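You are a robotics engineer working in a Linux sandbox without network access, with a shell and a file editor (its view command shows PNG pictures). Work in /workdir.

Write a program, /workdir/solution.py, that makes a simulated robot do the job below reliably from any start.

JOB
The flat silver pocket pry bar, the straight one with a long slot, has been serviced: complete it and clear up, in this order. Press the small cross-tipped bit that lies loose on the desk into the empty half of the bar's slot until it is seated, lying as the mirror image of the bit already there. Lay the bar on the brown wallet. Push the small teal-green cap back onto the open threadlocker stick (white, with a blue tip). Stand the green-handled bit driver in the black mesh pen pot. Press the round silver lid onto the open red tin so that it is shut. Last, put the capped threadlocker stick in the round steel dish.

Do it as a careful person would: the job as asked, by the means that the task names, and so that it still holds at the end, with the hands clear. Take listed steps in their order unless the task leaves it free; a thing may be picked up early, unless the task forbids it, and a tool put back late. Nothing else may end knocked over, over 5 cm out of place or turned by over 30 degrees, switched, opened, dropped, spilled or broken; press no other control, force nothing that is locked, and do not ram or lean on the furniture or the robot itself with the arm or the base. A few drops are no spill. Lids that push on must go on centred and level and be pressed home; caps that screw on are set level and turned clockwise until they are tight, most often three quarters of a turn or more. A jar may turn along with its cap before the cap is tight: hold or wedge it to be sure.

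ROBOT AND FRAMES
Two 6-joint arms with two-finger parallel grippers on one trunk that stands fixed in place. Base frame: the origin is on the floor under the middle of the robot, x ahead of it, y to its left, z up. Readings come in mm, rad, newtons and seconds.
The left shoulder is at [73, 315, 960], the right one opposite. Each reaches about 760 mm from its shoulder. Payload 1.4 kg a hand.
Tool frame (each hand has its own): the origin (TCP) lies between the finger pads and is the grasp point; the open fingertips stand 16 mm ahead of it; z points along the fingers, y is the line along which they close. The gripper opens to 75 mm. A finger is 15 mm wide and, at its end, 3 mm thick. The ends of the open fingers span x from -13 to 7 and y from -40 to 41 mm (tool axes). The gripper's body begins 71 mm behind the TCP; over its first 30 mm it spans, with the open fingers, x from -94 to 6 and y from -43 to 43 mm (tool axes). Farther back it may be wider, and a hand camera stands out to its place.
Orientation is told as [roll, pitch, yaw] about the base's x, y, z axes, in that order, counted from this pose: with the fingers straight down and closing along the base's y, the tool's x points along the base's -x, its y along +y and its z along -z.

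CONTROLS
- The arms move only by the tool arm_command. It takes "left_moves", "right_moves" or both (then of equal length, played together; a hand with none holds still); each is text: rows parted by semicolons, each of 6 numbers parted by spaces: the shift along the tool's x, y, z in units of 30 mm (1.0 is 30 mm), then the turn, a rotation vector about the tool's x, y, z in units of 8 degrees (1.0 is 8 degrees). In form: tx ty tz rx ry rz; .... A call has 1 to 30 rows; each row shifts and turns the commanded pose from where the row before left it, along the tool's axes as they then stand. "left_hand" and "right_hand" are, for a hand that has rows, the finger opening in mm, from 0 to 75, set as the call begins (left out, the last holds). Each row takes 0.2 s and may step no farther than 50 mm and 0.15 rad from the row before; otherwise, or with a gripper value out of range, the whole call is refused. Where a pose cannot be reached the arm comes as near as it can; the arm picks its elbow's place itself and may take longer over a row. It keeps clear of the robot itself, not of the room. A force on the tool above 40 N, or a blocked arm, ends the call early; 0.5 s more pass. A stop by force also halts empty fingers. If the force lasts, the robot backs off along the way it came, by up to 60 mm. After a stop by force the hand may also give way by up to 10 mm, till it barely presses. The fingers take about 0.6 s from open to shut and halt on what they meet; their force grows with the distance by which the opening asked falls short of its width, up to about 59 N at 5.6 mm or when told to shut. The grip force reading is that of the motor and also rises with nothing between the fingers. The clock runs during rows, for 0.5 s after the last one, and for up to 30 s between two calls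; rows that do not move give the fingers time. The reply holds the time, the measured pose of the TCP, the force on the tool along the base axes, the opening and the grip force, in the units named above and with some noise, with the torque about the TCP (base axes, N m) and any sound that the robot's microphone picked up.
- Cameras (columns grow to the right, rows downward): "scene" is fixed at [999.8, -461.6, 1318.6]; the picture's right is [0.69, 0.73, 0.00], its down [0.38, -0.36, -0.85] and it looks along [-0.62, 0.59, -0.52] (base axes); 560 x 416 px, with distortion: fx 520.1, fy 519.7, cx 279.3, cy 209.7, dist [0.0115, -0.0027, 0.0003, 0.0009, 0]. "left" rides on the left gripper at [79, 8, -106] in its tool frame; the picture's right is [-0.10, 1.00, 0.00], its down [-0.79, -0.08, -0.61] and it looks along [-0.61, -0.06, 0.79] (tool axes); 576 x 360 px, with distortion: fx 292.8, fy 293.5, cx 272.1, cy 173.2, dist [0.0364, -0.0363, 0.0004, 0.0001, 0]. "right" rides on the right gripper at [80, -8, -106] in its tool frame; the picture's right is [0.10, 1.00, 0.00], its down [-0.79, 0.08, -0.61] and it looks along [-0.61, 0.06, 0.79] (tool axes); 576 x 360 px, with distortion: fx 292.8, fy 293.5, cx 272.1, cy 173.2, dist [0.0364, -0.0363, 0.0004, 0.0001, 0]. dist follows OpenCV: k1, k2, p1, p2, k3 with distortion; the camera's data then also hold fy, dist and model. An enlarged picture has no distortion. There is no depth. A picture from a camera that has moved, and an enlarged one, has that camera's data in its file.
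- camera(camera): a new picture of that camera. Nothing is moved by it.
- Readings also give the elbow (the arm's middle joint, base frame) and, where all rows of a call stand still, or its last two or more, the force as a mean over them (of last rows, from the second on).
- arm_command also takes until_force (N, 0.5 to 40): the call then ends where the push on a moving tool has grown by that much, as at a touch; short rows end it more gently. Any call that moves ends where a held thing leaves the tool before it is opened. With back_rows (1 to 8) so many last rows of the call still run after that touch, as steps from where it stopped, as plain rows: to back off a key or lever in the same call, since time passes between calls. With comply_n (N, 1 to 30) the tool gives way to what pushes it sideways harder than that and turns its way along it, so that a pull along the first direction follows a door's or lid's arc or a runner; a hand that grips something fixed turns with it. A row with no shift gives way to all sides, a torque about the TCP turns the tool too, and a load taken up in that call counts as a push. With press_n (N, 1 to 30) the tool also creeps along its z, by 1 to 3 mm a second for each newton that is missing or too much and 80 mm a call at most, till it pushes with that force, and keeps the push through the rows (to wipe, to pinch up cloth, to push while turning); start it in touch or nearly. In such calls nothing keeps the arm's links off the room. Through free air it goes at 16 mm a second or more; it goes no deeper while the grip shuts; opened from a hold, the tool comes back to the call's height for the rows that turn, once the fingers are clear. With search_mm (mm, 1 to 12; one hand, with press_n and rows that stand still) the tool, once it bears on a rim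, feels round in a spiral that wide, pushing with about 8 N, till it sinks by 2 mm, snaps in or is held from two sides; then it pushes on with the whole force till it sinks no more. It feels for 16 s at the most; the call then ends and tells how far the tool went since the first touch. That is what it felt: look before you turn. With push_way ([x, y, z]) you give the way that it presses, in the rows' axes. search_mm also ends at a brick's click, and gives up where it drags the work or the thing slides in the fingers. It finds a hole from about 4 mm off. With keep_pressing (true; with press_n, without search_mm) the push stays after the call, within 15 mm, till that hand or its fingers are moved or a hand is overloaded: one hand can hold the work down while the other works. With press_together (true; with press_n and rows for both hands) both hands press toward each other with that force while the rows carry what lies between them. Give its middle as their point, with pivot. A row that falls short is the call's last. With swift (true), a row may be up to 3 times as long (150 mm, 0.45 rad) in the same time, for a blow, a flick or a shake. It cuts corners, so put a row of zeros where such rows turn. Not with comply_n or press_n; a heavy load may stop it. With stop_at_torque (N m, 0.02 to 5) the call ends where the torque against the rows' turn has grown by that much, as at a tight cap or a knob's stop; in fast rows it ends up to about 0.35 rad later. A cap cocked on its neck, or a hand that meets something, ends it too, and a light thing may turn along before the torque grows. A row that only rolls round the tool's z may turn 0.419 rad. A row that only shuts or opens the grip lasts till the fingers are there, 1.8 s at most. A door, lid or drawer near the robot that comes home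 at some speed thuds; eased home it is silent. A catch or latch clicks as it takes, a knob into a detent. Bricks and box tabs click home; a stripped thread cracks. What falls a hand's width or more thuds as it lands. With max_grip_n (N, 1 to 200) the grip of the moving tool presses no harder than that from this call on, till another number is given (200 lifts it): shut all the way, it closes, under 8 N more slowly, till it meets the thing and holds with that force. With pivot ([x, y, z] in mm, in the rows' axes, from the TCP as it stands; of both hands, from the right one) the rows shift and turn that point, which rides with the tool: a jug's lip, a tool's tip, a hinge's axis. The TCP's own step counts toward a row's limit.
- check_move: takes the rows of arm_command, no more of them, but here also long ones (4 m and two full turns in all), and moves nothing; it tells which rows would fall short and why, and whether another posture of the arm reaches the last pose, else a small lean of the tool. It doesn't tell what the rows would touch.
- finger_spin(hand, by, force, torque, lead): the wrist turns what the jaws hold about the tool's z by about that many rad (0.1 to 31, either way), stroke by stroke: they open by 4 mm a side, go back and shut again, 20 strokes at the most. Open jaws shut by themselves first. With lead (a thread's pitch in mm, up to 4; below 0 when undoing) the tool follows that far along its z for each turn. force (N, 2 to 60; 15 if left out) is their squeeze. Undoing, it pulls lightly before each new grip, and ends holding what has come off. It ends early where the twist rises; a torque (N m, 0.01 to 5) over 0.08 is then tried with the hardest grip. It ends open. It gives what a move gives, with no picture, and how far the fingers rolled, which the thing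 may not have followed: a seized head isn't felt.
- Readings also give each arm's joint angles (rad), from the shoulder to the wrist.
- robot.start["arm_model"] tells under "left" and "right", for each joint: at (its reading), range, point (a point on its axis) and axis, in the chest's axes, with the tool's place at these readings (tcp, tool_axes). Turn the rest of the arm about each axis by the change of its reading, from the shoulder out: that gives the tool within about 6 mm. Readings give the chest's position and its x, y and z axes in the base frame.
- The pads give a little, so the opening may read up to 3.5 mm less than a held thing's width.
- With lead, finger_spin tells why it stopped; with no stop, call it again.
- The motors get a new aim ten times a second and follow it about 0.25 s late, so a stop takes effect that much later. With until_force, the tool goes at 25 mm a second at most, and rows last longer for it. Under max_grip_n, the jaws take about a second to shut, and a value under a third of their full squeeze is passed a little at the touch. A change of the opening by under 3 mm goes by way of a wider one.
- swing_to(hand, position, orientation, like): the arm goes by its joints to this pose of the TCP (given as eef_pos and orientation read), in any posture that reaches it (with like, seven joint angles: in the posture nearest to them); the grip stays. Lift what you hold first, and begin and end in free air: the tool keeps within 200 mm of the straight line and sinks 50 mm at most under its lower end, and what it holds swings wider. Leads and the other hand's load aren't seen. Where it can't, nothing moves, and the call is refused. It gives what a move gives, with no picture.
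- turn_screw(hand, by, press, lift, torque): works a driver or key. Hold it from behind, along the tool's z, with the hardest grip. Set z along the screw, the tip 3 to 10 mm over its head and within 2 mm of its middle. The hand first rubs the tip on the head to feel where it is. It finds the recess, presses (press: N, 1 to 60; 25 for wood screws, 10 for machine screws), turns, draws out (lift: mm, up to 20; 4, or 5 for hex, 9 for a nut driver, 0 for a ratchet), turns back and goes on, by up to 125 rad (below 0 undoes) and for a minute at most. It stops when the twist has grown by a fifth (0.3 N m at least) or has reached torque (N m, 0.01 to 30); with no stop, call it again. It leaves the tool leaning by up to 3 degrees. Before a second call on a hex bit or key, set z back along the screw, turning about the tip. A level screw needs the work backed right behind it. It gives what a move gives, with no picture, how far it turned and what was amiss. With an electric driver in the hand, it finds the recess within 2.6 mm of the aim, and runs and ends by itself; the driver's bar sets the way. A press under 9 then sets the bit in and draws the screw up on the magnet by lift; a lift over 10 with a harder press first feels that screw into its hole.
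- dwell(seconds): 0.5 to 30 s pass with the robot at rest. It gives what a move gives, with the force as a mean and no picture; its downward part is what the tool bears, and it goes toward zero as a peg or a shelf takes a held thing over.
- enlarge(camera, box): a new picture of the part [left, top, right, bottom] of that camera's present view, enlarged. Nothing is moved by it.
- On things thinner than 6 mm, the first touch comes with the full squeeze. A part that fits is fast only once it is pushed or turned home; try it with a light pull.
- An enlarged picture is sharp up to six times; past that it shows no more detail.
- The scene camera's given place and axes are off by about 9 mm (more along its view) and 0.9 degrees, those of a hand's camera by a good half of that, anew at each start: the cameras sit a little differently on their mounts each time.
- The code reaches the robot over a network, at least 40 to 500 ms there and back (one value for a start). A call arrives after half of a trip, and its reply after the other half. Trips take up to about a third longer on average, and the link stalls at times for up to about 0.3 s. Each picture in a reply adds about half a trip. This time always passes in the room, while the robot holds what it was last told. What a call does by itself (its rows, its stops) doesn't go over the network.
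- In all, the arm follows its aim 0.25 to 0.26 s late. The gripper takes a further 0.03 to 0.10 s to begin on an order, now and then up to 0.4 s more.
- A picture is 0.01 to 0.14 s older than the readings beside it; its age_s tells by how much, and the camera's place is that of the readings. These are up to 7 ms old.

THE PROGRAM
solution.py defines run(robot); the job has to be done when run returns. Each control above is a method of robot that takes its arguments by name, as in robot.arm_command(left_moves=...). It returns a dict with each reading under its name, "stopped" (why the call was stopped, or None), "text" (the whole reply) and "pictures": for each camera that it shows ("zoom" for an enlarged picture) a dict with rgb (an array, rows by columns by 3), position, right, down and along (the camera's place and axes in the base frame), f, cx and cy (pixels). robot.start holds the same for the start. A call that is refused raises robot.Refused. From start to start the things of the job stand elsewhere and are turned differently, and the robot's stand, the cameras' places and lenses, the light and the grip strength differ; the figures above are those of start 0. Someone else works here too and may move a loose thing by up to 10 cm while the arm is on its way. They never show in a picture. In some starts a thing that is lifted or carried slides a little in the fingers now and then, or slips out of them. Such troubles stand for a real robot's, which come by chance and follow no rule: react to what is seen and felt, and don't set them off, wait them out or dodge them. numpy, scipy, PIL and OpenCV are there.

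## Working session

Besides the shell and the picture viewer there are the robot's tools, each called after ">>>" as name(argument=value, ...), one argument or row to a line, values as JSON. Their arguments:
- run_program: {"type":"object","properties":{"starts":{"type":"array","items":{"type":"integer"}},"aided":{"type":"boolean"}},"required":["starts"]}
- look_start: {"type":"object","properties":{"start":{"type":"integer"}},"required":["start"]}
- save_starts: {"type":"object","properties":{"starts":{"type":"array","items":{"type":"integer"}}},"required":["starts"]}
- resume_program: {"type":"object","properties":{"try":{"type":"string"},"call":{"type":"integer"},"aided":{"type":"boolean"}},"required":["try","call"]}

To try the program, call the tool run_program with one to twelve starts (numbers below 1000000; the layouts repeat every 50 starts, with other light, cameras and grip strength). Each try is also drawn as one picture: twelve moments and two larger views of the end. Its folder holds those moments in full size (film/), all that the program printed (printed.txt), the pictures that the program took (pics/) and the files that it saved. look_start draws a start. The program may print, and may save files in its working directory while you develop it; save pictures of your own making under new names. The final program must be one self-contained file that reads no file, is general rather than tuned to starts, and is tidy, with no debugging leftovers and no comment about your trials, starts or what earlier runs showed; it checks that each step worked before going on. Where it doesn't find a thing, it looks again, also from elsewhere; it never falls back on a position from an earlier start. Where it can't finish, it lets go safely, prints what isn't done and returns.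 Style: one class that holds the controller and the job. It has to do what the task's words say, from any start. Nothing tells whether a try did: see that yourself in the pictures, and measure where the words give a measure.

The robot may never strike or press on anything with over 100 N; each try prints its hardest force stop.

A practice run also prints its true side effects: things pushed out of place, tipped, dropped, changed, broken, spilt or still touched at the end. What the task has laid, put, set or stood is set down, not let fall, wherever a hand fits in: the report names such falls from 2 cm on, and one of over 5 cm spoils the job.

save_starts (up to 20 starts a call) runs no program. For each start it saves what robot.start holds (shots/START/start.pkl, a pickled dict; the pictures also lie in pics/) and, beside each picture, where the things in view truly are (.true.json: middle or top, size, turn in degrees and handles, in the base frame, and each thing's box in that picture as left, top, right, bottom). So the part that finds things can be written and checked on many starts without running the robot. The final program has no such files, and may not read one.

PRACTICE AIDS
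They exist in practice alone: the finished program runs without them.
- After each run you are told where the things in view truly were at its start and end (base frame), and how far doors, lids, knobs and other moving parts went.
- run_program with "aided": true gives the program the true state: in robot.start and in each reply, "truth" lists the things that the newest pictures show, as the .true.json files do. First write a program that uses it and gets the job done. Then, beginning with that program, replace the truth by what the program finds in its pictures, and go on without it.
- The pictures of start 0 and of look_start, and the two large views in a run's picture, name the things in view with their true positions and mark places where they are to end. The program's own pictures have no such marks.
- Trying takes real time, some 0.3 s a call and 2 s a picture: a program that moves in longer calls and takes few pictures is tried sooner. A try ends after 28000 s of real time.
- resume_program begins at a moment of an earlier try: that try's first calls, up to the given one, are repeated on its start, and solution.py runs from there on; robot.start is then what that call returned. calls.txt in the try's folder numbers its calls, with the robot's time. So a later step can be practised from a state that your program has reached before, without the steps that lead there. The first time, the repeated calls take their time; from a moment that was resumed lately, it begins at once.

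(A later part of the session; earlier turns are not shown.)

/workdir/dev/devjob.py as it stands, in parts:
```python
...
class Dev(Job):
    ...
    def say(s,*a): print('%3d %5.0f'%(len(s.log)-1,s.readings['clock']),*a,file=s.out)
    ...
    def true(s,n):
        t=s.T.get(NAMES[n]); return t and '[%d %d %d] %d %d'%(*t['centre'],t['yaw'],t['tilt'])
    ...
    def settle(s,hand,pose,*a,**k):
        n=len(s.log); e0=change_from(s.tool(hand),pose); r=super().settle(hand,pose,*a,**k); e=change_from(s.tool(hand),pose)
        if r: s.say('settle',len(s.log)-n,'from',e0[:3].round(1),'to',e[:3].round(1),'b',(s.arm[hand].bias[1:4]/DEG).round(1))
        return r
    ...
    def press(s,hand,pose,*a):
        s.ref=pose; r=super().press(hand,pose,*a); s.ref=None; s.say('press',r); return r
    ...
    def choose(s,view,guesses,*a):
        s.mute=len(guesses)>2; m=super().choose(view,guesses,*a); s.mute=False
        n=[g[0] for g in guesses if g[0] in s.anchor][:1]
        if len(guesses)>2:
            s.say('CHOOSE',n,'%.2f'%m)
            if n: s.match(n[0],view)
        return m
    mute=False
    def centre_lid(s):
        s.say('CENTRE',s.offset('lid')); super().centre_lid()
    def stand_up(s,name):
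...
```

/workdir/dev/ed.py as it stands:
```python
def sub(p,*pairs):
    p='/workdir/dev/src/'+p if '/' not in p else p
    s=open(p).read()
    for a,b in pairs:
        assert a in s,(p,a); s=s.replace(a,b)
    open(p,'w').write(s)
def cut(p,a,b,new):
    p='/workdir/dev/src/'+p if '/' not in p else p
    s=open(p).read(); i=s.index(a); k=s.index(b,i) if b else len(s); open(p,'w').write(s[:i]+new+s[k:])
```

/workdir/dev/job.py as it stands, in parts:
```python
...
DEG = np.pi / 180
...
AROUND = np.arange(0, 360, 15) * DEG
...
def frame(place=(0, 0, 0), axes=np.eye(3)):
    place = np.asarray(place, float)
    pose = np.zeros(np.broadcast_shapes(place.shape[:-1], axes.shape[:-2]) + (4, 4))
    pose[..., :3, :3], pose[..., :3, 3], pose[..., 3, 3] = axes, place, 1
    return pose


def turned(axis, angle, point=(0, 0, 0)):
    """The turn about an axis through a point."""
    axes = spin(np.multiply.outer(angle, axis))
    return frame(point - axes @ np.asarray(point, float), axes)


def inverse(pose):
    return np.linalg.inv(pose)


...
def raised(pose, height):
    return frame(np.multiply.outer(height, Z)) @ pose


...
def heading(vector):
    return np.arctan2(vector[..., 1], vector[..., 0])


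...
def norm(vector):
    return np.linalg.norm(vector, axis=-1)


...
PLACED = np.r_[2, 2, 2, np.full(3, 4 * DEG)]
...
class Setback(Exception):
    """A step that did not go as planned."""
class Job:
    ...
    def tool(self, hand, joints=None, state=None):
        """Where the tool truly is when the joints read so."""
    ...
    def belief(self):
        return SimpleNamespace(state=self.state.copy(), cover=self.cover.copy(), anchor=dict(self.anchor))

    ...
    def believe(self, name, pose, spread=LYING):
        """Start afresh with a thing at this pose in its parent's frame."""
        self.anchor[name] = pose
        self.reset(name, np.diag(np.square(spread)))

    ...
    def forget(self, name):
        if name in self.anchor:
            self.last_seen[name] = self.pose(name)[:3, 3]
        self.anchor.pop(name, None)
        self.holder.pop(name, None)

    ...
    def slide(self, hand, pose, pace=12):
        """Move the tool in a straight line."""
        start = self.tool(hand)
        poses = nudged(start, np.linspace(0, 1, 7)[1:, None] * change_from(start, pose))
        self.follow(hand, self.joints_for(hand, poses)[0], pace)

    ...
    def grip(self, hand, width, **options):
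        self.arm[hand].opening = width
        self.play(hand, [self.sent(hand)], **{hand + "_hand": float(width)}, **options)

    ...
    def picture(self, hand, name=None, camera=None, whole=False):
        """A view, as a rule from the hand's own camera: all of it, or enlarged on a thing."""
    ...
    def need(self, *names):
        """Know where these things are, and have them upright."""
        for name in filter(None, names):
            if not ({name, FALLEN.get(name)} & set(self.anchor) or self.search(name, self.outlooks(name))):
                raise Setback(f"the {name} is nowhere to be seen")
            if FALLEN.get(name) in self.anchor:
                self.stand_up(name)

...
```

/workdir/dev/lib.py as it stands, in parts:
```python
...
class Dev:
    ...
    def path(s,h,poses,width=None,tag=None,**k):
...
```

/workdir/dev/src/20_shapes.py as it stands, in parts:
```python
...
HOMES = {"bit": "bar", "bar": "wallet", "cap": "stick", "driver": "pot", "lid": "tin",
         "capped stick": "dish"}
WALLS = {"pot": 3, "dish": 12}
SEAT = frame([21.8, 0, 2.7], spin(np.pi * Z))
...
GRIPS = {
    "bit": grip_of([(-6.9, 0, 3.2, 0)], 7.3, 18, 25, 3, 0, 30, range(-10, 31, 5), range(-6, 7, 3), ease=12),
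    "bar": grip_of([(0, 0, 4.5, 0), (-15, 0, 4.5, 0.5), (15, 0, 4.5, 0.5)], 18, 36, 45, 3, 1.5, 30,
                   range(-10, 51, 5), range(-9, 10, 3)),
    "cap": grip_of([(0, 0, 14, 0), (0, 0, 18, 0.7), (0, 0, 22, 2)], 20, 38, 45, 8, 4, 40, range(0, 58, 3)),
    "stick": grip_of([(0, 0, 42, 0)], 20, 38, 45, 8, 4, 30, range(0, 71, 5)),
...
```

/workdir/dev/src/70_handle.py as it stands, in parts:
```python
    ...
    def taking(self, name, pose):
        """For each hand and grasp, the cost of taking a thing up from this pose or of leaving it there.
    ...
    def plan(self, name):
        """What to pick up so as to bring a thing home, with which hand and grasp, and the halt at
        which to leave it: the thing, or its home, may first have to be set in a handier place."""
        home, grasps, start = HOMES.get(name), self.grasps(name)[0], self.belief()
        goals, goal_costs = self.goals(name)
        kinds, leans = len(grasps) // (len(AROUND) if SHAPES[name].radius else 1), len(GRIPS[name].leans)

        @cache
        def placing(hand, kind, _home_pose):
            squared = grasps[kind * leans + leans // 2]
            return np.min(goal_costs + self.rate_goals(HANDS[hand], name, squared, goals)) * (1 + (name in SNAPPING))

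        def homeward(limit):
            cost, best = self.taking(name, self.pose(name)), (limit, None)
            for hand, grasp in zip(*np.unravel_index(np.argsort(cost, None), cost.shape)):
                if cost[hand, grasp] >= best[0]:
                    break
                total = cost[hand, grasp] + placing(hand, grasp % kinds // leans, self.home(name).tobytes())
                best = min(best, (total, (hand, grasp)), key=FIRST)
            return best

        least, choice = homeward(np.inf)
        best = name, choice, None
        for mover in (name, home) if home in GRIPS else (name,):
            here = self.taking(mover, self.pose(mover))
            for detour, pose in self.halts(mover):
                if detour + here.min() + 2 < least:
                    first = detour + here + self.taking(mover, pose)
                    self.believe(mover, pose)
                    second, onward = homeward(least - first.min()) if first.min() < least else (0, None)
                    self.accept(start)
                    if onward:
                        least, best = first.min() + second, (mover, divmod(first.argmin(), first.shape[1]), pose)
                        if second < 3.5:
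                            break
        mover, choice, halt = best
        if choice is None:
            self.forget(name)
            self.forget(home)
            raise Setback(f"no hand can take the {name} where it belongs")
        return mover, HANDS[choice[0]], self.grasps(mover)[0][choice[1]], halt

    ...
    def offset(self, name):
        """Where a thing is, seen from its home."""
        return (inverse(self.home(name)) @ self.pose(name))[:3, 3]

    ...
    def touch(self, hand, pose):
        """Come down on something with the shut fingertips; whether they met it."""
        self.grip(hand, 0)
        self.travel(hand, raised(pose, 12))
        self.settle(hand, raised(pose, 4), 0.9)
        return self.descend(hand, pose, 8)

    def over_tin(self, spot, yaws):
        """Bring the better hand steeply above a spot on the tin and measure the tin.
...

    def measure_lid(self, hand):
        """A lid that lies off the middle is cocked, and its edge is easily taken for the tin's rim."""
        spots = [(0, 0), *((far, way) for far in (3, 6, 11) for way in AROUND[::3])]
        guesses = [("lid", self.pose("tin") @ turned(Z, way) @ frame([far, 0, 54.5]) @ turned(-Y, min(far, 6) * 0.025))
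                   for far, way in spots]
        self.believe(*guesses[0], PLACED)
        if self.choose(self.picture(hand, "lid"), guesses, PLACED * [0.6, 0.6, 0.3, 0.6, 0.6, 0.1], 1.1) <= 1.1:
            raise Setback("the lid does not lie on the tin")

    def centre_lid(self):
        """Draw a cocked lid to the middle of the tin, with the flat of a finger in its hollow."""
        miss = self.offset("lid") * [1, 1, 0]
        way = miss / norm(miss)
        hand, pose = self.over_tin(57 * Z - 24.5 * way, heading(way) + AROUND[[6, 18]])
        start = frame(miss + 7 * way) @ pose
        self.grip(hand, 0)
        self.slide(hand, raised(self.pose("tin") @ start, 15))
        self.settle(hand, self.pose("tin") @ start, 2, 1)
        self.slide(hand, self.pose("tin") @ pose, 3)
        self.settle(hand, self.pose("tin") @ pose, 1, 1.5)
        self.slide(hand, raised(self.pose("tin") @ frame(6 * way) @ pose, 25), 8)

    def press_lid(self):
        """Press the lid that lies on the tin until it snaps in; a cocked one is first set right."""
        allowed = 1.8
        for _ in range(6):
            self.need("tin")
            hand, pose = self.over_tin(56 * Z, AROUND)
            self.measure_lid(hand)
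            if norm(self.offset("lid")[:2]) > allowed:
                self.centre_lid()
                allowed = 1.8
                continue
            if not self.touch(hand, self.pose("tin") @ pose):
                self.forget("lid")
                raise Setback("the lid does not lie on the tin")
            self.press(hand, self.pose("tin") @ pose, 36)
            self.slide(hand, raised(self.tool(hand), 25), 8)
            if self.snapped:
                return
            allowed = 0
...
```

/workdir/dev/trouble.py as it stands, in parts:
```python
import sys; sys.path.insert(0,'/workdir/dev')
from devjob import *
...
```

```bash
cd /workdir; cat dev/ed.py; cat > /tmp/e1.py <<'EOF'
import sys; sys.path.insert(0,'/workdir/dev')
from ed import *
H='/workdir/dev/src/70_handle.py'
sub(H,
('''        which to leave it: the thing, or its home, may first have to be set in a handier place."""
        home, grasps, start = HOMES.get(name), self.grasps(name)[0], self.belief()
''','''        which to leave it: the thing, or its mate, may first have to be set in a handier place."""
        grasps, start = self.grasps(name)[0], self.belief()
        mates = [MATES[name]] if MATES.get(name) in self.anchor else []
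'''),
('def placing(hand, kind, _home_pose):','def placing(hand, kind, _setting):'),
('''            cost, best = self.taking(name, self.pose(name)), (limit, None)
''','''            cost, best = self.taking(name, self.pose(name)), (limit, None)
            setting = np.array([self.home(name), *map(self.pose, mates)]).tobytes()
'''),
('grasp % kinds // leans, self.home(name).tobytes())','grasp % kinds // leans, setting)'),
('for mover in (name, home) if home in GRIPS else (name,):','for mover in (name, *mates):'),
('''            self.forget(name)
            self.forget(home)
''','''            self.forget(name)
            self.forget(HOMES.get(name))
'''))
cut(H,'    def measure_lid(self, hand):',None,'''    def measure_lid(self, hand):
        """The lid's pose on the tin. Off the middle it is cocked, and its edge is easily taken for the rim."""
        spots = [(0, 0), *((far, way) for far in (3, 6, 11) for way in AROUND[::3])]
        guesses = [("lid", self.pose("tin") @ turned(Z, way) @ frame([far, 0, 54.5]) @ turned(-Y, min(far, 6) * 0.025))
                   for far, way in spots]
        self.believe(*guesses[0], PLACED)
        if self.choose(self.picture(hand, "lid"), guesses, PLACED * [0.6, 0.6, 0.3, 0.6, 0.6, 0.1], 1.1) <= 1.1:
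            raise Setback("the lid does not lie on the tin")
        return inverse(self.pose("tin")) @ self.pose("lid")

    def centre_lid(self, lid):
        """Draw a cocked lid to the middle of the tin, with the flat of a finger in its hollow.

        Its low edge catches in the tin's mouth, so the finger rises over the last stretch.
        """
        way, far = (lid[:3, 3] - 35 * lid[:3, 2]) * [1, 1, 0], max(norm(lid[:2, 3]), 3)
        way /= norm(way)
        hand, pose = self.over_tin((57.3 - 0.4 * far) * Z - 24.5 * way, heading(way) + AROUND[[6, 18]])
        start, caught, end = self.pose("tin") @ frame(np.outer([far + 7, 3, -1.5], way) + np.outer([0, 0, 5], Z)) @ pose
        self.grip(hand, 0)
        self.slide(hand, raised(start, 15))
        self.settle(hand, start, 2, 1)
        self.slide(hand, caught, 3)
        self.slide(hand, end, 2)
        self.slide(hand, raised(start, 25), 8)

    def press_lid(self):
        """Press the lid that lies on the tin until it snaps in; a cocked one is first set right."""
        pressed = False
        for _ in range(6):
            self.need("tin")
            hand, pose = self.over_tin(56 * Z, AROUND)
            lid = self.measure_lid(hand)
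            if pressed or norm(lid[:2, 3]) > 2.5 or norm(lid[:2, 2]) > 2.7 * DEG:
                self.centre_lid(lid)
                pressed = False
                continue
            if not self.touch(hand, self.pose("tin") @ pose):
                self.forget("lid")
                raise Setback("the lid does not lie on the tin")
            self.press(hand, self.pose("tin") @ pose, 36)
            self.slide(hand, raised(self.tool(hand), 25), 8)
            if self.snapped:
                return
            pressed = True
        raise Setback("the lid did not snap home")

''')
sub('/workdir/dev/src/20_shapes.py',('WALLS = {','MATES = {"bit": "bar", "cap": "stick", "fallen cap": "stick", "fallen stick": "cap"}\nWALLS = {'))
sub('/workdir/dev/devjob.py',("""    def centre_lid(s):
        s.say('CENTRE',s.offset('lid')); super().centre_lid()""","""    def centre_lid(s,lid):
        s.say('CENTRE',lid[:3,3].round(1),(lid[:2,2]/DEG).round(1),s.true('lid'),s.true('tin')); super().centre_lid(lid)"""))
EOF
python /tmp/e1.py; python dev/build.py; tail -c 300 dev/src/70_handle.py | cat -A | tail -4
sed -i 's/^SCEN=.*/SCEN={0:C(5,0),3:C(5,2),5:C(8,4),19:C(10,1)}/' dev/trouble.py
cat > solution.py <<'EOF'
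import sys; sys.path.insert(0,'/workdir/dev')
from trouble import *
EOF
mkdir -p /tmp/w; cd /tmp/w; timeout 500 python /workdir/dev/t8.py 1 2 2>&1 | tail -20
```

```text
def sub(p,*pairs):
    p='/workdir/dev/src/'+p if '/' not in p else p
    s=open(p).read()
    for a,b in pairs:
        assert a in s,(p,a); s=s.replace(a,b)
    open(p,'w').write(s)
def cut(p,a,b,new):
    p='/workdir/dev/src/'+p if '/' not in p else p
    s=open(p).read(); i=s.index(a); k=s.index(b,i) if b else len(s); open(p,'w').write(s[:i]+new+s[k:])
                return$
            pressed = True$
        raise Setback("the lid did not snap home")$
$
1 bit:l 0 bar:l 20 cap:r 21 dri:r 18 lid:l 15 cap:r 70 29.7s
2 bit:l 17 VIA bar[-70.  -5.]45(14s) then l 15 True bar:l 15 cap:l 21 dri:l 15 VIA driver[  43. -112.]0(4s) lid:l 5 cap:r 40 21.9s
```

```bash
cd /workdir; cat solution.py; grep -n "^SCEN" dev/trouble.py; grep -n "MATES" dev/src/*.py; ls runs | tail -2
```

```text
import sys; sys.path.insert(0,'/workdir/dev')
from trouble import *
69:SCEN={0:C(5,0),3:C(5,2),5:C(8,4),19:C(10,1)}
dev/src/20_shapes.py:117:MATES = {"bit": "bar", "cap": "stick", "fallen cap": "stick", "fallen stick": "cap"}
dev/src/70_handle.py:32:        mates = [MATES[name]] if MATES.get(name) in self.anchor else []
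033_start15
033_start18
```

>>> run_program(
  starts=[0,3,5,19,20,21,24,26,27,28,29,31],
  aided=true,
)

```text
start 0: the program ran to its end; ended at 232 s after 141 calls; force stops 0; side effects: none; picture: runs/034_start0/film.png
truly, at the start (base frame, mm): pocket pry bar middle [530.0, 460.0, 764.0], turned -47.0 degrees; wallet middle [559.0, 301.0, 769.0], turned 126.0 degrees; threadlocker stick middle [561.0, -23.0, 794.0], turned -52.0 degrees; magnetic bit handle middle [425.0, -75.0, 771.0], turned 25.0 degrees; pen pot middle [684.0, -133.0, 809.0], turned -46.0 degrees; lever-lid tin middle [384.0, 211.0, 789.0], turned -51.0 degrees; steel parts dish middle [691.0, 145.0, 781.0], turned 147.0 degrees; vernier calliper middle [124.0, 693.0, 763.0], turned -45.0 degrees; calliper slide middle [99.0, 734.0, 764.0], slid to -0.0 (shut 0.0, open 100.0); pry bar cover plate middle [522.0, 468.0, 768.0], turned -47.0 degrees; flat bit middle [523.0, 468.0, 766.0], turned -47.0 degrees; polishing cloth middle [353.0, 892.0, 761.0]; cross bit middle [459.0, 332.0, 763.0], turned -45.0 degrees; bunch of keys middle [629.0, 615.0, 763.0], turned -15.0 degrees; kitchen scale middle [109.0, 964.0, 769.0], turned -43.0 degrees; tin lid middle [276.0, 177.0, 764.0], turned -45.0 degrees
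truly, at the end (base frame, mm): pocket pry bar middle [530.0, 460.0, 764.0], turned -47.0 degrees; wallet middle [559.0, 301.0, 769.0], turned 126.0 degrees; threadlocker stick middle [561.0, -23.0, 794.0], turned -52.0 degrees; magnetic bit handle middle [425.0, -75.0, 771.0], turned 25.0 degrees; pen pot middle [684.0, -133.0, 809.0], turned -46.0 degrees; lever-lid tin middle [401.0, 138.0, 789.0], turned -53.0 degrees; steel parts dish middle [691.0, 145.0, 781.0], turned 147.0 degrees; pry bar cover plate middle [522.0, 468.0, 768.0], turned -47.0 degrees; flat bit middle [523.0, 468.0, 766.0], turned -47.0 degrees; cross bit middle [459.0, 332.0, 763.0], turned -45.0 degrees; bunch of keys middle [629.0, 615.0, 763.0], turned -15.0 degrees; vernier calliper middle [124.0, 693.0, 763.0], turned -45.0 degrees; tin lid middle [401.0, 138.0, 817.0], turned 105.0 degrees; calliper slide middle [99.0, 734.0, 764.0], slid to -0.0 (shut 0.0, open 100.0); coin middle [686.0, 693.0, 761.0], turned -45.0 degrees; wristwatch middle [743.0, 474.0, 765.0], turned -48.0 degrees
truly, parts that move: calliper slide slides from 0 (shut) to 100 (open) mm: -0 at the start, -0 to -0 on the way, -0 at the end
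the left arm does not settle
the tin is not where it was

start 3: the program ran to its end; ended at 957 s after 441 calls; force stops 0; side effects: lever tin was pushed out of place; picture: runs/034_start3/film.png
truly, at the start (base frame, mm): pocket pry bar middle [482.0, 340.0, 764.0], turned -47.0 degrees; wallet middle [536.0, 168.0, 769.0], turned -133.0 degrees; threadlocker stick middle [562.0, -121.0, 794.0], turned -33.0 degrees; magnetic bit handle middle [466.0, -68.0, 771.0], turned -24.0 degrees; pen pot middle [718.0, -148.0, 809.0], turned -175.0 degrees; lever-lid tin middle [357.0, 12.0, 789.0], turned -128.0 degrees; steel parts dish middle [664.0, 42.0, 781.0], turned 165.0 degrees; pry bar cover plate middle [473.0, 349.0, 768.0], turned -47.0 degrees; flat bit middle [474.0, 348.0, 766.0], turned -47.0 degrees; socket-end screw middle [440.0, 385.0, 767.0], turned -47.0 degrees; cross bit middle [411.0, 213.0, 763.0], turned -45.0 degrees; tip-end screw middle [515.0, 304.0, 767.0], turned -47.0 degrees; tin lid middle [346.0, 177.0, 764.0], turned -45.0 degrees; threadlocker cap middle [573.0, -63.0, 772.0], turned -45.0 degrees
truly, at the end (base frame, mm): pocket pry bar middle [482.0, 340.0, 764.0], turned -47.0 degrees; wallet middle [536.0, 168.0, 769.0], turned -133.0 degrees; threadlocker stick middle [562.0, -121.0, 794.0], turned -33.0 degrees; magnetic bit handle middle [467.0, -68.0, 771.0], turned -24.0 degrees; pen pot middle [718.0, -148.0, 809.0], turned -175.0 degrees; lever-lid tin middle [374.0, -38.0, 789.0], turned -135.0 degrees; steel parts dish middle [664.0, 42.0, 781.0], turned 165.0 degrees; pry bar cover plate middle [473.0, 349.0, 768.0], turned -47.0 degrees; flat bit middle [474.0, 348.0, 766.0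], turned -47.0 degrees; vernier calliper middle [76.0, 574.0, 763.0], turned -45.0 degrees; cross bit middle [411.0, 213.0, 763.0], turned -45.0 degrees; calliper slide middle [51.0, 616.0, 764.0], slid to -0.0 (shut 0.0, open 100.0); polishing cloth middle [424.0, 892.0, 761.0]
truly, parts that move: calliper slide slides from 0 (shut) to 100 (open) mm: -0 at the start, -0 to -0 on the way, -0 at the end
the lid did not snap home
the lid did not snap home
the lid did not snap home
the lid did not snap home

start 5: the program ran to its end; ended at 1519 s after 797 calls; force stops 0; side effects: lever tin was pushed out of place; picture: runs/034_start5/film.png
truly, at the start (base frame, mm): pocket pry bar middle [412.0, 341.0, 764.0], turned -47.0 degrees; wallet middle [491.0, 156.0, 769.0], turned 43.0 degrees; threadlocker stick middle [431.0, -137.0, 794.0], turned -91.0 degrees; magnetic bit handle middle [370.0, -69.0, 771.0], turned 139.0 degrees; pen pot middle [606.0, -231.0, 809.0], turned -53.0 degrees; lever-lid tin middle [309.0, 84.0, 789.0], turned 139.0 degrees; steel parts dish middle [591.0, 24.0, 781.0], turned 42.0 degrees; tip-end screw middle [445.0, 305.0, 767.0], turned -47.0 degrees; pry bar cover plate middle [403.0, 350.0, 768.0], turned -47.0 degrees; flat bit middle [404.0, 349.0, 766.0], turned -47.0 degrees; notch screw middle [387.0, 368.0, 767.0], turned -47.0 degrees; socket-end screw middle [370.0, 386.0, 767.0], turned -47.0 degrees; cross bit middle [341.0, 214.0, 763.0], turned -45.0 degrees; tin lid middle [276.0, 177.0, 764.0], turned -45.0 degrees; threadlocker cap middle [503.0, -62.0, 772.0], turned -45.0 degrees; wristwatch middle [743.0, 474.0, 765.0], turned -48.0 degrees
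truly, at the end (base frame, mm): pocket pry bar middle [412.0, 341.0, 764.0], turned -47.0 degrees; wallet middle [491.0, 156.0, 769.0], turned 43.0 degrees; threadlocker stick middle [431.0, -137.0, 794.0], turned -91.0 degrees; magnetic bit handle middle [370.0, -69.0, 771.0], turned 139.0 degrees; pen pot middle [606.0, -231.0, 809.0], turned -53.0 degrees; lever-lid tin middle [370.0, 128.0, 789.0], turned 154.0 degrees; steel parts dish middle [591.0, 24.0, 781.0], turned 42.0 degrees; socket-end screw middle [370.0, 386.0, 767.0], turned -47.0 degrees; notch screw middle [387.0, 368.0, 767.0], turned -47.0 degrees; pry bar cover plate middle [403.0, 350.0, 768.0], turned -47.0 degrees; flat bit middle [404.0, 349.0, 766.0], turned -47.0 degrees; cross bit middle [341.0, 214.0, 763.0], turned -45.0 degrees; tin lid middle [368.0, 125.0, 818.0], turned -24.0 degrees; vernier calliper middle [6.0, 574.0, 763.0], turned -45.0 degrees; calliper slide middle [-19.0, 616.0, 764.0], slid to -0.0 (shut 0.0, open 100.0)
truly, parts that move: calliper slide slides from 0 (shut) to 100 (open) mm: -0 at the start, -0 to -0 on the way, -0 at the end
the lid did not snap home
the lid did not snap home
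the lid did not snap home
the lid did not snap home
the lid did not snap home
the lid did not snap home
the lid did not snap home
the lid did not snap home

start 19: the program ran to its end; ended at 1554 s after 814 calls; force stops 0; side effects: none; picture: runs/034_start19/film.png
truly, at the start (base frame, mm): pocket pry bar middle [475.0, 263.0, 764.0], turned -47.0 degrees; wallet middle [564.0, 122.0, 769.0], turned -123.0 degrees; threadlocker stick middle [466.0, -158.0, 794.0], turned 11.0 degrees; magnetic bit handle middle [396.0, -59.0, 771.0], turned -106.0 degrees; pen pot middle [646.0, -206.0, 809.0], turned 135.0 degrees; lever-lid tin middle [284.0, 24.0, 789.0], turned -60.0 degrees; steel parts dish middle [732.0, 23.0, 781.0], turned 171.0 degrees; socket-end screw middle [434.0, 308.0, 767.0], turned -47.0 degrees; notch screw middle [451.0, 290.0, 767.0], turned -47.0 degrees; pry bar cover plate middle [467.0, 272.0, 768.0], turned -47.0 degrees; flat bit middle [468.0, 271.0, 766.0], turned -47.0 degrees; tip-end screw middle [508.0, 227.0, 767.0], turned -47.0 degrees; cross bit middle [404.0, 136.0, 763.0], turned -45.0 degrees; tin lid middle [346.0, 106.0, 764.0], turned -45.0 degrees; threadlocker cap middle [567.0, -140.0, 772.0], turned -45.0 degrees; vernier calliper middle [70.0, 497.0, 763.0], turned -45.0 degrees
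truly, at the end (base frame, mm): pocket pry bar middle [475.0, 263.0, 764.0], turned -47.0 degrees; wallet middle [564.0, 122.0, 769.0], turned -123.0 degrees; threadlocker stick middle [466.0, -158.0, 794.0], turned 11.0 degrees; magnetic bit handle middle [396.0, -59.0, 771.0], turned -106.0 degrees; pen pot middle [646.0, -206.0, 809.0], turned 135.0 degrees; lever-lid tin middle [271.0, 2.0, 789.0], turned -61.0 degrees; steel parts dish middle [732.0, 23.0, 781.0], turned 171.0 degrees; pry bar cover plate middle [467.0, 272.0, 768.0], turned -47.0 degrees; flat bit middle [468.0, 271.0, 766.0], turned -47.0 degrees; vernier calliper middle [70.0, 497.0, 763.0], turned -45.0 degrees; calliper slide middle [45.0, 539.0, 764.0], slid to -0.0 (shut 0.0, open 100.0); cross bit middle [404.0, 136.0, 763.0], turned -45.0 degrees; kitchen scale middle [54.0, 769.0, 769.0], turned -43.0 degrees
truly, parts that move: calliper slide slides from 0 (shut) to 100 (open) mm: -0 at the start, -0 to -0 on the way, -0 at the end
the lid did not snap home
the lid did not snap home
the lid did not snap home
the lid did not snap home
the lid did not snap home
the lid did not snap home
the lid did not snap home
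the lid did not snap home

start 20: the program ran to its end; ended at 2063 s after 830 calls; force stops 0; side effects: none; picture: runs/034_start20/film.png
truly, at the start (base frame, mm): pocket pry bar middle [499.0, 286.0, 764.0], turned -47.0 degrees; wallet middle [619.0, 159.0, 769.0], turned -138.0 degrees; threadlocker stick middle [395.0, -118.0, 794.0], turned 36.0 degrees; magnetic bit handle middle [459.0, -78.0, 771.0], turned -66.0 degrees; pen pot middle [665.0, -316.0, 809.0], turned 108.0 degrees; lever-lid tin middle [448.0, 71.0, 789.0], turned -53.0 degrees; steel parts dish middle [704.0, 11.0, 781.0], turned 29.0 degrees; socket-end screw middle [457.0, 331.0, 767.0], turned -47.0 degrees; notch screw middle [474.0, 314.0, 767.0], turned -47.0 degrees; pry bar cover plate middle [490.0, 295.0, 768.0], turned -47.0 degrees; flat bit middle [491.0, 294.0, 766.0], turned -47.0 degrees; tip-end screw middle [532.0, 251.0, 767.0], turned -47.0 degrees; cross bit middle [427.0, 158.0, 763.0], turned -45.0 degrees; tin lid middle [346.0, 106.0, 764.0], turned -45.0 degrees; threadlocker cap middle [590.0, -117.0, 772.0], turned -45.0 degrees; vernier calliper middle [92.0, 519.0, 763.0], turned -45.0 degrees
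truly, at the end (base frame, mm): pocket pry bar middle [485.0, 267.0, 768.0], turned -57.0 degrees; wallet middle [619.0, 159.0, 769.0], turned -138.0 degrees; threadlocker stick middle [395.0, -118.0, 794.0], turned 36.0 degrees; magnetic bit handle middle [459.0, -78.0, 771.0], turned -66.0 degrees; pen pot middle [665.0, -316.0, 809.0], turned 108.0 degrees; lever-lid tin middle [448.0, 71.0, 789.0], turned -53.0 degrees; steel parts dish middle [704.0, 11.0, 781.0], turned 29.0 degrees; pry bar cover plate middle [478.0, 277.0, 763.0], turned -57.0 degrees; vernier calliper middle [92.0, 519.0, 763.0], turned -45.0 degrees; flat bit middle [479.0, 276.0, 766.0], turned -57.0 degrees; calliper slide middle [67.0, 561.0, 764.0], slid to -0.0 (shut 0.0, open 100.0); cross bit middle [497.0, 249.0, 766.0], turned -57.0 degrees; kitchen scale tare button middle [59.0, 691.0, 779.0], slid to -0.0 (shut 0.0, open 2.0); polishing cloth middle [424.0, 821.0, 761.0]; tin lid middle [346.0, 106.0, 764.0], turned -45.0 degrees; kitchen scale middle [77.0, 791.0, 769.0], turned -43.0 degrees
truly, parts that move: kitchen scale tare button slides from 0 (shut) to 2 (open) mm: -0 at the start, -0 to -0 on the way, -0 at the end; calliper slide slides from 0 (shut) to 100 (open) mm: -0 at the start, -0 to -0 on the way, -0 at the end
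the left arm was stopped: stopped in row 8 (left hand): the held thing left the tool; the commanded pose is now the measured one
the bar is nowhere to be seen
the bar is nowhere to be seen
the bar is nowhere to be seen
the bar is nowhere to be seen
the bar is nowhere to be seen
the bar is nowhere to be seen
the bar is nowhere to be seen
Not done: lay the bar on the wallet; cap the stick; stand the driver in the pot; shut the tin; put the stick in the dish

start 21: the program ran to its end; ended at 503 s after 298 calls; force stops 0; side effects: none; picture: runs/034_start21/film.png
truly, at the start (base frame, mm): pocket pry bar middle [483.0, 342.0, 764.0], turned -47.0 degrees; wallet middle [523.0, 173.0, 769.0], turned -142.0 degrees; threadlocker stick middle [400.0, 9.0, 794.0], turned 101.0 degrees; magnetic bit handle middle [441.0, -155.0, 771.0], turned 158.0 degrees; pen pot middle [654.0, -199.0, 809.0], turned -117.0 degrees; lever-lid tin middle [402.0, 103.0, 789.0], turned 138.0 degrees; steel parts dish middle [687.0, 84.0, 781.0], turned -23.0 degrees; pry bar cover plate middle [475.0, 350.0, 768.0], turned -47.0 degrees; cross bit middle [412.0, 214.0, 763.0], turned -45.0 degrees; flat bit middle [476.0, 350.0, 766.0], turned -47.0 degrees; socket-end screw middle [441.0, 386.0, 767.0], turned -47.0 degrees; tip-end screw middle [516.0, 306.0, 767.0], turned -47.0 degrees; tin lid middle [276.0, 106.0, 764.0], turned -45.0 degrees; threadlocker cap middle [574.0, -62.0, 772.0], turned -45.0 degrees; bunch of keys middle [629.0, 544.0, 763.0], turned -15.0 degrees; wristwatch middle [743.0, 403.0, 765.0], turned -48.0 degrees
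truly, at the end (base frame, mm): pocket pry bar middle [521.0, 173.0, 782.0], turned -112.0 degrees; wallet middle [523.0, 173.0, 769.0], turned -141.0 degrees; threadlocker stick middle [668.0, 84.0, 808.0], turned 126.0 degrees; magnetic bit handle middle [652.0, -196.0, 825.0], turned 117.0 degrees; pen pot middle [654.0, -199.0, 809.0], turned -116.0 degrees; lever-lid tin middle [402.0, 103.0, 789.0], turned 138.0 degrees; steel parts dish middle [687.0, 84.0, 781.0], turned -23.0 degrees; vernier calliper middle [77.0, 574.0, 763.0], turned -45.0 degrees; bunch of keys middle [629.0, 544.0, 763.0], turned -15.0 degrees; calliper slide middle [52.0, 616.0, 764.0], slid to -0.0 (shut 0.0, open 100.0); pry bar cover plate middle [526.0, 184.0, 786.0], turned -112.0 degrees; flat bit middle [525.0, 183.0, 784.0], turned -112.0 degrees; cross bit middle [513.0, 153.0, 783.0], turned -112.0 degrees; tin lid middle [402.0, 103.0, 817.0], turned 62.0 degrees
truly, parts that move: calliper slide slides from 0 (shut) to 100 (open) mm: -0 at the start, -0 to -0 on the way, -0 at the end
the cap caught on the stick's tip
All done.

start 24: the program ran to its end; ended at 576 s after 318 calls; force stops 0; side effects: none; picture: runs/034_start24/film.png
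truly, at the start (base frame, mm): pocket pry bar middle [518.0, 376.0, 764.0], turned -47.0 degrees; wallet middle [583.0, 219.0, 769.0], turned -45.0 degrees; threadlocker stick middle [490.0, 95.0, 794.0], turned -149.0 degrees; magnetic bit handle middle [519.0, -190.0, 771.0], turned 7.0 degrees; pen pot middle [649.0, -226.0, 809.0], turned 23.0 degrees; lever-lid tin middle [427.0, 41.0, 789.0], turned -124.0 degrees; steel parts dish middle [723.0, 98.0, 781.0], turned 49.0 degrees; vernier calliper middle [112.0, 610.0, 763.0], turned -45.0 degrees; calliper slide middle [87.0, 652.0, 764.0], slid to -0.0 (shut 0.0, open 100.0); pry bar cover plate middle [509.0, 385.0, 768.0], turned -47.0 degrees; polishing cloth middle [388.0, 857.0, 761.0]; threadlocker cap middle [610.0, -27.0, 772.0], turned -45.0 degrees; cross bit middle [447.0, 249.0, 763.0], turned -45.0 degrees; bunch of keys middle [665.0, 580.0, 763.0], turned -15.0 degrees; kitchen scale middle [97.0, 882.0, 769.0], turned -43.0 degrees; tin lid middle [311.0, 141.0, 764.0], turned -45.0 degrees
truly, at the end (base frame, mm): pocket pry bar middle [581.0, 219.0, 782.0], turned -15.0 degrees; wallet middle [583.0, 219.0, 769.0], turned -45.0 degrees; threadlocker stick middle [706.0, 97.0, 808.0], turned -114.0 degrees; magnetic bit handle middle [648.0, -226.0, 825.0], turned -66.0 degrees; pen pot middle [649.0, -226.0, 809.0], turned 23.0 degrees; lever-lid tin middle [425.0, 43.0, 789.0], turned -124.0 degrees; steel parts dish middle [723.0, 98.0, 781.0], turned 49.0 degrees; vernier calliper middle [112.0, 610.0, 763.0], turned -45.0 degrees; calliper slide middle [87.0, 652.0, 764.0], slid to -0.0 (shut 0.0, open 100.0); bunch of keys middle [665.0, 580.0, 763.0], turned -15.0 degrees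; pry bar cover plate middle [569.0, 222.0, 786.0], turned -15.0 degrees; flat bit middle [570.0, 221.0, 784.0], turned -15.0 degrees; polishing cloth middle [388.0, 857.0, 761.0]; cross bit middle [600.0, 213.0, 783.0], turned -15.0 degrees; coin middle [721.0, 658.0, 761.0], turned -45.0 degrees; coin middle [742.0, 622.0, 761.0], turned -45.0 degrees
truly, parts that move: calliper slide slides from 0 (shut) to 100 (open) mm: -0 at the start, -0 to -0 on the way, -0 at the end
All done.

start 26: the program ran to its end; ended at 397 s after 280 calls; force stops 0; side effects: none; picture: runs/034_start26/film.png
truly, at the start (base frame, mm): pocket pry bar middle [459.0, 247.0, 764.0], turned -47.0 degrees; wallet middle [524.0, 90.0, 769.0], turned -45.0 degrees; threadlocker stick middle [535.0, -92.0, 794.0], turned -24.0 degrees; magnetic bit handle middle [434.0, -160.0, 771.0], turned 135.0 degrees; pen pot middle [643.0, -386.0, 809.0], turned 44.0 degrees; lever-lid tin middle [418.0, -15.0, 789.0], turned 53.0 degrees; steel parts dish middle [715.0, -47.0, 781.0], turned -101.0 degrees; socket-end screw middle [417.0, 292.0, 767.0], turned -47.0 degrees; notch screw middle [435.0, 274.0, 767.0], turned -47.0 degrees; pry bar cover plate middle [451.0, 256.0, 768.0], turned -47.0 degrees; flat bit middle [451.0, 255.0, 766.0], turned -47.0 degrees; cross bit middle [388.0, 120.0, 763.0], turned -45.0 degrees; threadlocker cap middle [551.0, -156.0, 772.0], turned -45.0 degrees; tin lid middle [311.0, 71.0, 764.0], turned -45.0 degrees; bunch of keys middle [665.0, 509.0, 763.0], turned -15.0 degrees; wristwatch middle [778.0, 368.0, 765.0], turned -48.0 degrees
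truly, at the end (base frame, mm): pocket pry bar middle [524.0, 89.0, 782.0], turned -45.0 degrees; wallet middle [524.0, 90.0, 769.0], turned -45.0 degrees; threadlocker stick middle [698.0, -48.0, 808.0], turned -25.0 degrees; magnetic bit handle middle [643.0, -383.0, 825.0], turned -174.0 degrees; pen pot middle [643.0, -386.0, 809.0], turned 44.0 degrees; lever-lid tin middle [416.0, -15.0, 789.0], turned 53.0 degrees; steel parts dish middle [715.0, -47.0, 781.0], turned -101.0 degrees; vernier calliper middle [53.0, 480.0, 763.0], turned -45.0 degrees; polishing cloth middle [388.0, 786.0, 761.0]; bunch of keys middle [665.0, 509.0, 763.0], turned -15.0 degrees; coin middle [721.0, 587.0, 761.0], turned -45.0 degrees; kitchen scale middle [38.0, 752.0, 769.0], turned -43.0 degrees; coin middle [742.0, 552.0, 761.0], turned -45.0 degrees; pry bar cover plate middle [515.0, 97.0, 786.0], turned -45.0 degrees
All done.

start 27: the program ran to its end; ended at 538 s after 314 calls; force stops 0; side effects: none; picture: runs/034_start27/film.png
truly, at the start (base frame, mm): pocket pry bar middle [535.0, 322.0, 764.0], turned -47.0 degrees; wallet middle [550.0, 129.0, 769.0], turned 135.0 degrees; threadlocker stick middle [461.0, -124.0, 794.0], turned -160.0 degrees; magnetic bit handle middle [530.0, -157.0, 771.0], turned 75.0 degrees; pen pot middle [650.0, -204.0, 809.0], turned -70.0 degrees; lever-lid tin middle [414.0, 4.0, 789.0], turned 134.0 degrees; steel parts dish middle [750.0, 1.0, 781.0], turned -68.0 degrees; notch screw middle [510.0, 350.0, 767.0], turned -47.0 degrees; pry bar cover plate middle [526.0, 331.0, 768.0], turned -47.0 degrees; cross bit middle [463.0, 194.0, 763.0], turned -45.0 degrees; flat bit middle [527.0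, 330.0, 766.0], turned -47.0 degrees; tip-end screw middle [568.0, 287.0, 767.0], turned -47.0 degrees; tin lid middle [311.0, 71.0, 764.0], turned -45.0 degrees; threadlocker cap middle [626.0, -81.0, 772.0], turned -45.0 degrees; bunch of keys middle [665.0, 509.0, 763.0], turned -15.0 degrees; vernier calliper middle [128.0, 555.0, 763.0], turned -45.0 degrees
truly, at the end (base frame, mm): pocket pry bar middle [550.0, 130.0, 782.0], turned -45.0 degrees; wallet middle [550.0, 129.0, 769.0], turned 135.0 degrees; threadlocker stick middle [717.0, 0.0, 808.0], turned -67.0 degrees; magnetic bit handle middle [649.0, -200.0, 825.0], turned 70.0 degrees; pen pot middle [650.0, -204.0, 809.0], turned -70.0 degrees; lever-lid tin middle [414.0, 4.0, 789.0], turned 134.0 degrees; steel parts dish middle [750.0, 1.0, 781.0], turned -68.0 degrees; vernier calliper middle [128.0, 555.0, 763.0], turned -45.0 degrees; calliper slide middle [103.0, 597.0, 764.0], slid to -0.0 (shut 0.0, open 100.0); polishing cloth middle [388.0, 786.0, 761.0]; bunch of keys middle [665.0, 509.0, 763.0], turned -15.0 degrees; pry bar cover plate middle [541.0, 139.0, 786.0], turned -45.0 degrees; coin middle [721.0, 587.0, 761.0], turned -45.0 degrees; flat bit middle [542.0, 138.0, 784.0], turned -45.0 degrees; coin middle [742.0, 552.0, 761.0], turned -45.0 degrees; kitchen scale middle [113.0, 827.0, 769.0], turned -43.0 degrees
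truly, parts that move: calliper slide slides from 0 (shut) to 100 (open) mm: -0 at the start, -0 to -0 on the way, -0 at the end
the capped stick cannot be taken further as it is held
All done.

start 28: the program ran to its end; ended at 440 s after 314 calls; force stops 0; side effects: none; picture: runs/034_start28/film.png
truly, at the start (base frame, mm): pocket pry bar middle [465.0, 324.0, 764.0], turned -47.0 degrees; wallet middle [530.0, 167.0, 769.0], turned -45.0 degrees; threadlocker stick middle [515.0, 22.0, 794.0], turned 55.0 degrees; magnetic bit handle middle [471.0, -103.0, 771.0], turned -53.0 degrees; pen pot middle [617.0, -249.0, 809.0], turned -102.0 degrees; lever-lid tin middle [400.0, 8.0, 789.0], turned 114.0 degrees; steel parts dish middle [614.0, 62.0, 781.0], turned -45.0 degrees; notch screw middle [441.0, 351.0, 767.0], turned -47.0 degrees; pry bar cover plate middle [457.0, 333.0, 768.0], turned -47.0 degrees; flat bit middle [458.0, 332.0, 766.0], turned -47.0 degrees; socket-end screw middle [424.0, 369.0, 767.0], turned -47.0 degrees; tip-end screw middle [498.0, 288.0, 767.0], turned -47.0 degrees; cross bit middle [395.0, 197.0, 763.0], turned -45.0 degrees; tin lid middle [311.0, 141.0, 764.0], turned -45.0 degrees; threadlocker cap middle [557.0, -79.0, 772.0], turned -45.0 degrees; bunch of keys middle [665.0, 580.0, 763.0], turned -15.0 degrees
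truly, at the end (base frame, mm): pocket pry bar middle [526.0, 166.0, 782.0], turned 15.0 degrees; wallet middle [530.0, 167.0, 769.0], turned -45.0 degrees; threadlocker stick middle [615.0, 63.0, 808.0], turned 53.0 degrees; magnetic bit handle middle [615.0, -247.0, 825.0], turned 111.0 degrees; pen pot middle [617.0, -249.0, 809.0], turned -102.0 degrees; lever-lid tin middle [400.0, 8.0, 789.0], turned 114.0 degrees; steel parts dish middle [614.0, 62.0, 781.0], turned -45.0 degrees; vernier calliper middle [60.0, 557.0, 763.0], turned -45.0 degrees; calliper slide middle [35.0, 599.0, 764.0], slid to -0.0 (shut 0.0, open 100.0); notch screw middle [491.0, 158.0, 785.0], turned 15.0 degrees; pry bar cover plate middle [515.0, 163.0, 786.0], turned 15.0 degrees; flat bit middle [516.0, 164.0, 784.0], turned 15.0 degrees; cross bit middle [547.0, 172.0, 783.0], turned 15.0 degrees
truly, parts that move: calliper slide slides from 0 (shut) to 100 (open) mm: -0 at the start, -0 to -0 on the way, -0 at the end
All done.

start 29: the program ran to its end; ended at 635 s after 362 calls; force stops 0; side effects: none; picture: runs/034_start29/film.png
truly, at the start (base frame, mm): pocket pry bar middle [470.0, 257.0, 764.0], turned -47.0 degrees; wallet middle [532.0, 90.0, 769.0], turned 27.0 degrees; threadlocker stick middle [529.0, -178.0, 794.0], turned 122.0 degrees; magnetic bit handle middle [482.0, -136.0, 771.0], turned -156.0 degrees; pen pot middle [634.0, -273.0, 809.0], turned -171.0 degrees; lever-lid tin middle [412.0, -44.0, 789.0], turned -5.0 degrees; steel parts dish middle [683.0, 16.0, 781.0], turned -50.0 degrees; socket-end screw middle [428.0, 302.0, 767.0], turned -47.0 degrees; notch screw middle [445.0, 285.0, 767.0], turned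 -47.0 degrees; pry bar cover plate middle [461.0, 266.0, 768.0], turned -47.0 degrees; flat bit middle [462.0, 265.0, 766.0], turned -47.0 degrees; cross bit middle [399.0, 130.0, 763.0], turned -45.0 degrees; tin lid middle [346.0, 106.0, 764.0], turned -45.0 degrees; threadlocker cap middle [561.0, -146.0, 772.0], turned -45.0 degrees; vernier calliper middle [64.0, 491.0, 763.0], turned -45.0 degrees; wristwatch middle [813.0, 403.0, 765.0], turned -48.0 degrees
truly, at the end (base frame, mm): pocket pry bar middle [533.0, 89.0, 782.0], turned -138.0 degrees; wallet middle [532.0, 90.0, 769.0], turned 27.0 degrees; threadlocker stick middle [670.0, 4.0, 808.0], turned 143.0 degrees; magnetic bit handle middle [635.0, -271.0, 820.0], turned 176.0 degrees; pen pot middle [635.0, -273.0, 809.0], turned -170.0 degrees; lever-lid tin middle [409.0, -46.0, 789.0], turned -6.0 degrees; steel parts dish middle [683.0, 16.0, 781.0], turned -50.0 degrees; vernier calliper middle [64.0, 491.0, 763.0], turned -45.0 degrees; calliper slide middle [39.0, 533.0, 764.0], slid to -0.0 (shut 0.0, open 100.0); kitchen scale middle [49.0, 763.0, 769.0], turned -43.0 degrees
truly, parts that move: kitchen scale tare button slides from 0 (shut) to 2 (open) mm: -0 at the start, -0 to -0 on the way, -0 at the end; calliper slide slides from 0 (shut) to 100 (open) mm: -0 at the start, -0 to -0 on the way, -0 at the end
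the driver is not where it was
the driver cannot be taken further as it is held
All done.

start 31: the program ran to its end; ended at 411 s after 284 calls; force stops 0; side effects: none; picture: runs/034_start31/film.png
truly, at the start (base frame, mm): pocket pry bar middle [431.0, 289.0, 764.0], turned -47.0 degrees; wallet middle [524.0, 120.0, 769.0], turned 179.0 degrees; threadlocker stick middle [538.0, -151.0, 794.0], turned -107.0 degrees; magnetic bit handle middle [469.0, -214.0, 771.0], turned 122.0 degrees; pen pot middle [575.0, -276.0, 809.0], turned -41.0 degrees; lever-lid tin middle [355.0, 27.0, 789.0], turned -10.0 degrees; steel parts dish middle [639.0, -21.0, 781.0], turned -60.0 degrees; notch screw middle [407.0, 316.0, 767.0], turned -47.0 degrees; pry bar cover plate middle [422.0, 298.0, 768.0], turned -47.0 degrees; socket-end screw middle [389.0, 334.0, 767.0], turned -47.0 degrees; flat bit middle [423.0, 297.0, 766.0], turned -47.0 degrees; tip-end screw middle [464.0, 253.0, 767.0], turned -47.0 degrees; cross bit middle [359.0, 161.0, 763.0], turned -45.0 degrees; threadlocker cap middle [522.0, -115.0, 772.0], turned -45.0 degrees; tin lid middle [276.0, 106.0, 764.0], turned -45.0 degrees; bunch of keys middle [629.0, 544.0, 763.0], turned -15.0 degrees
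truly, at the end (base frame, mm): pocket pry bar middle [522.0, 120.0, 782.0], turned -1.0 degrees; wallet middle [524.0, 120.0, 769.0], turned 179.0 degrees; threadlocker stick middle [640.0, -20.0, 808.0], turned -93.0 degrees; magnetic bit handle middle [576.0, -273.0, 825.0], turned 155.0 degrees; pen pot middle [575.0, -276.0, 809.0], turned -41.0 degrees; lever-lid tin middle [355.0, 27.0, 789.0], turned -10.0 degrees; steel parts dish middle [639.0, -21.0, 781.0], turned -60.0 degrees; bunch of keys middle [629.0, 544.0, 763.0], turned -15.0 degrees; vernier calliper middle [24.0, 522.0, 763.0], turned -45.0 degrees; calliper slide middle [-1.0, 564.0, 764.0], slid to -0.0 (shut 0.0, open 100.0); pry bar cover plate middle [510.0, 121.0, 786.0], turned -1.0 degrees; flat bit middle [511.0, 121.0, 784.0], turned -1.0 degrees
truly, parts that move: calliper slide slides from 0 (shut) to 100 (open) mm: -0 at the start, -0 to -0 on the way, -0 at the end
All done.
```

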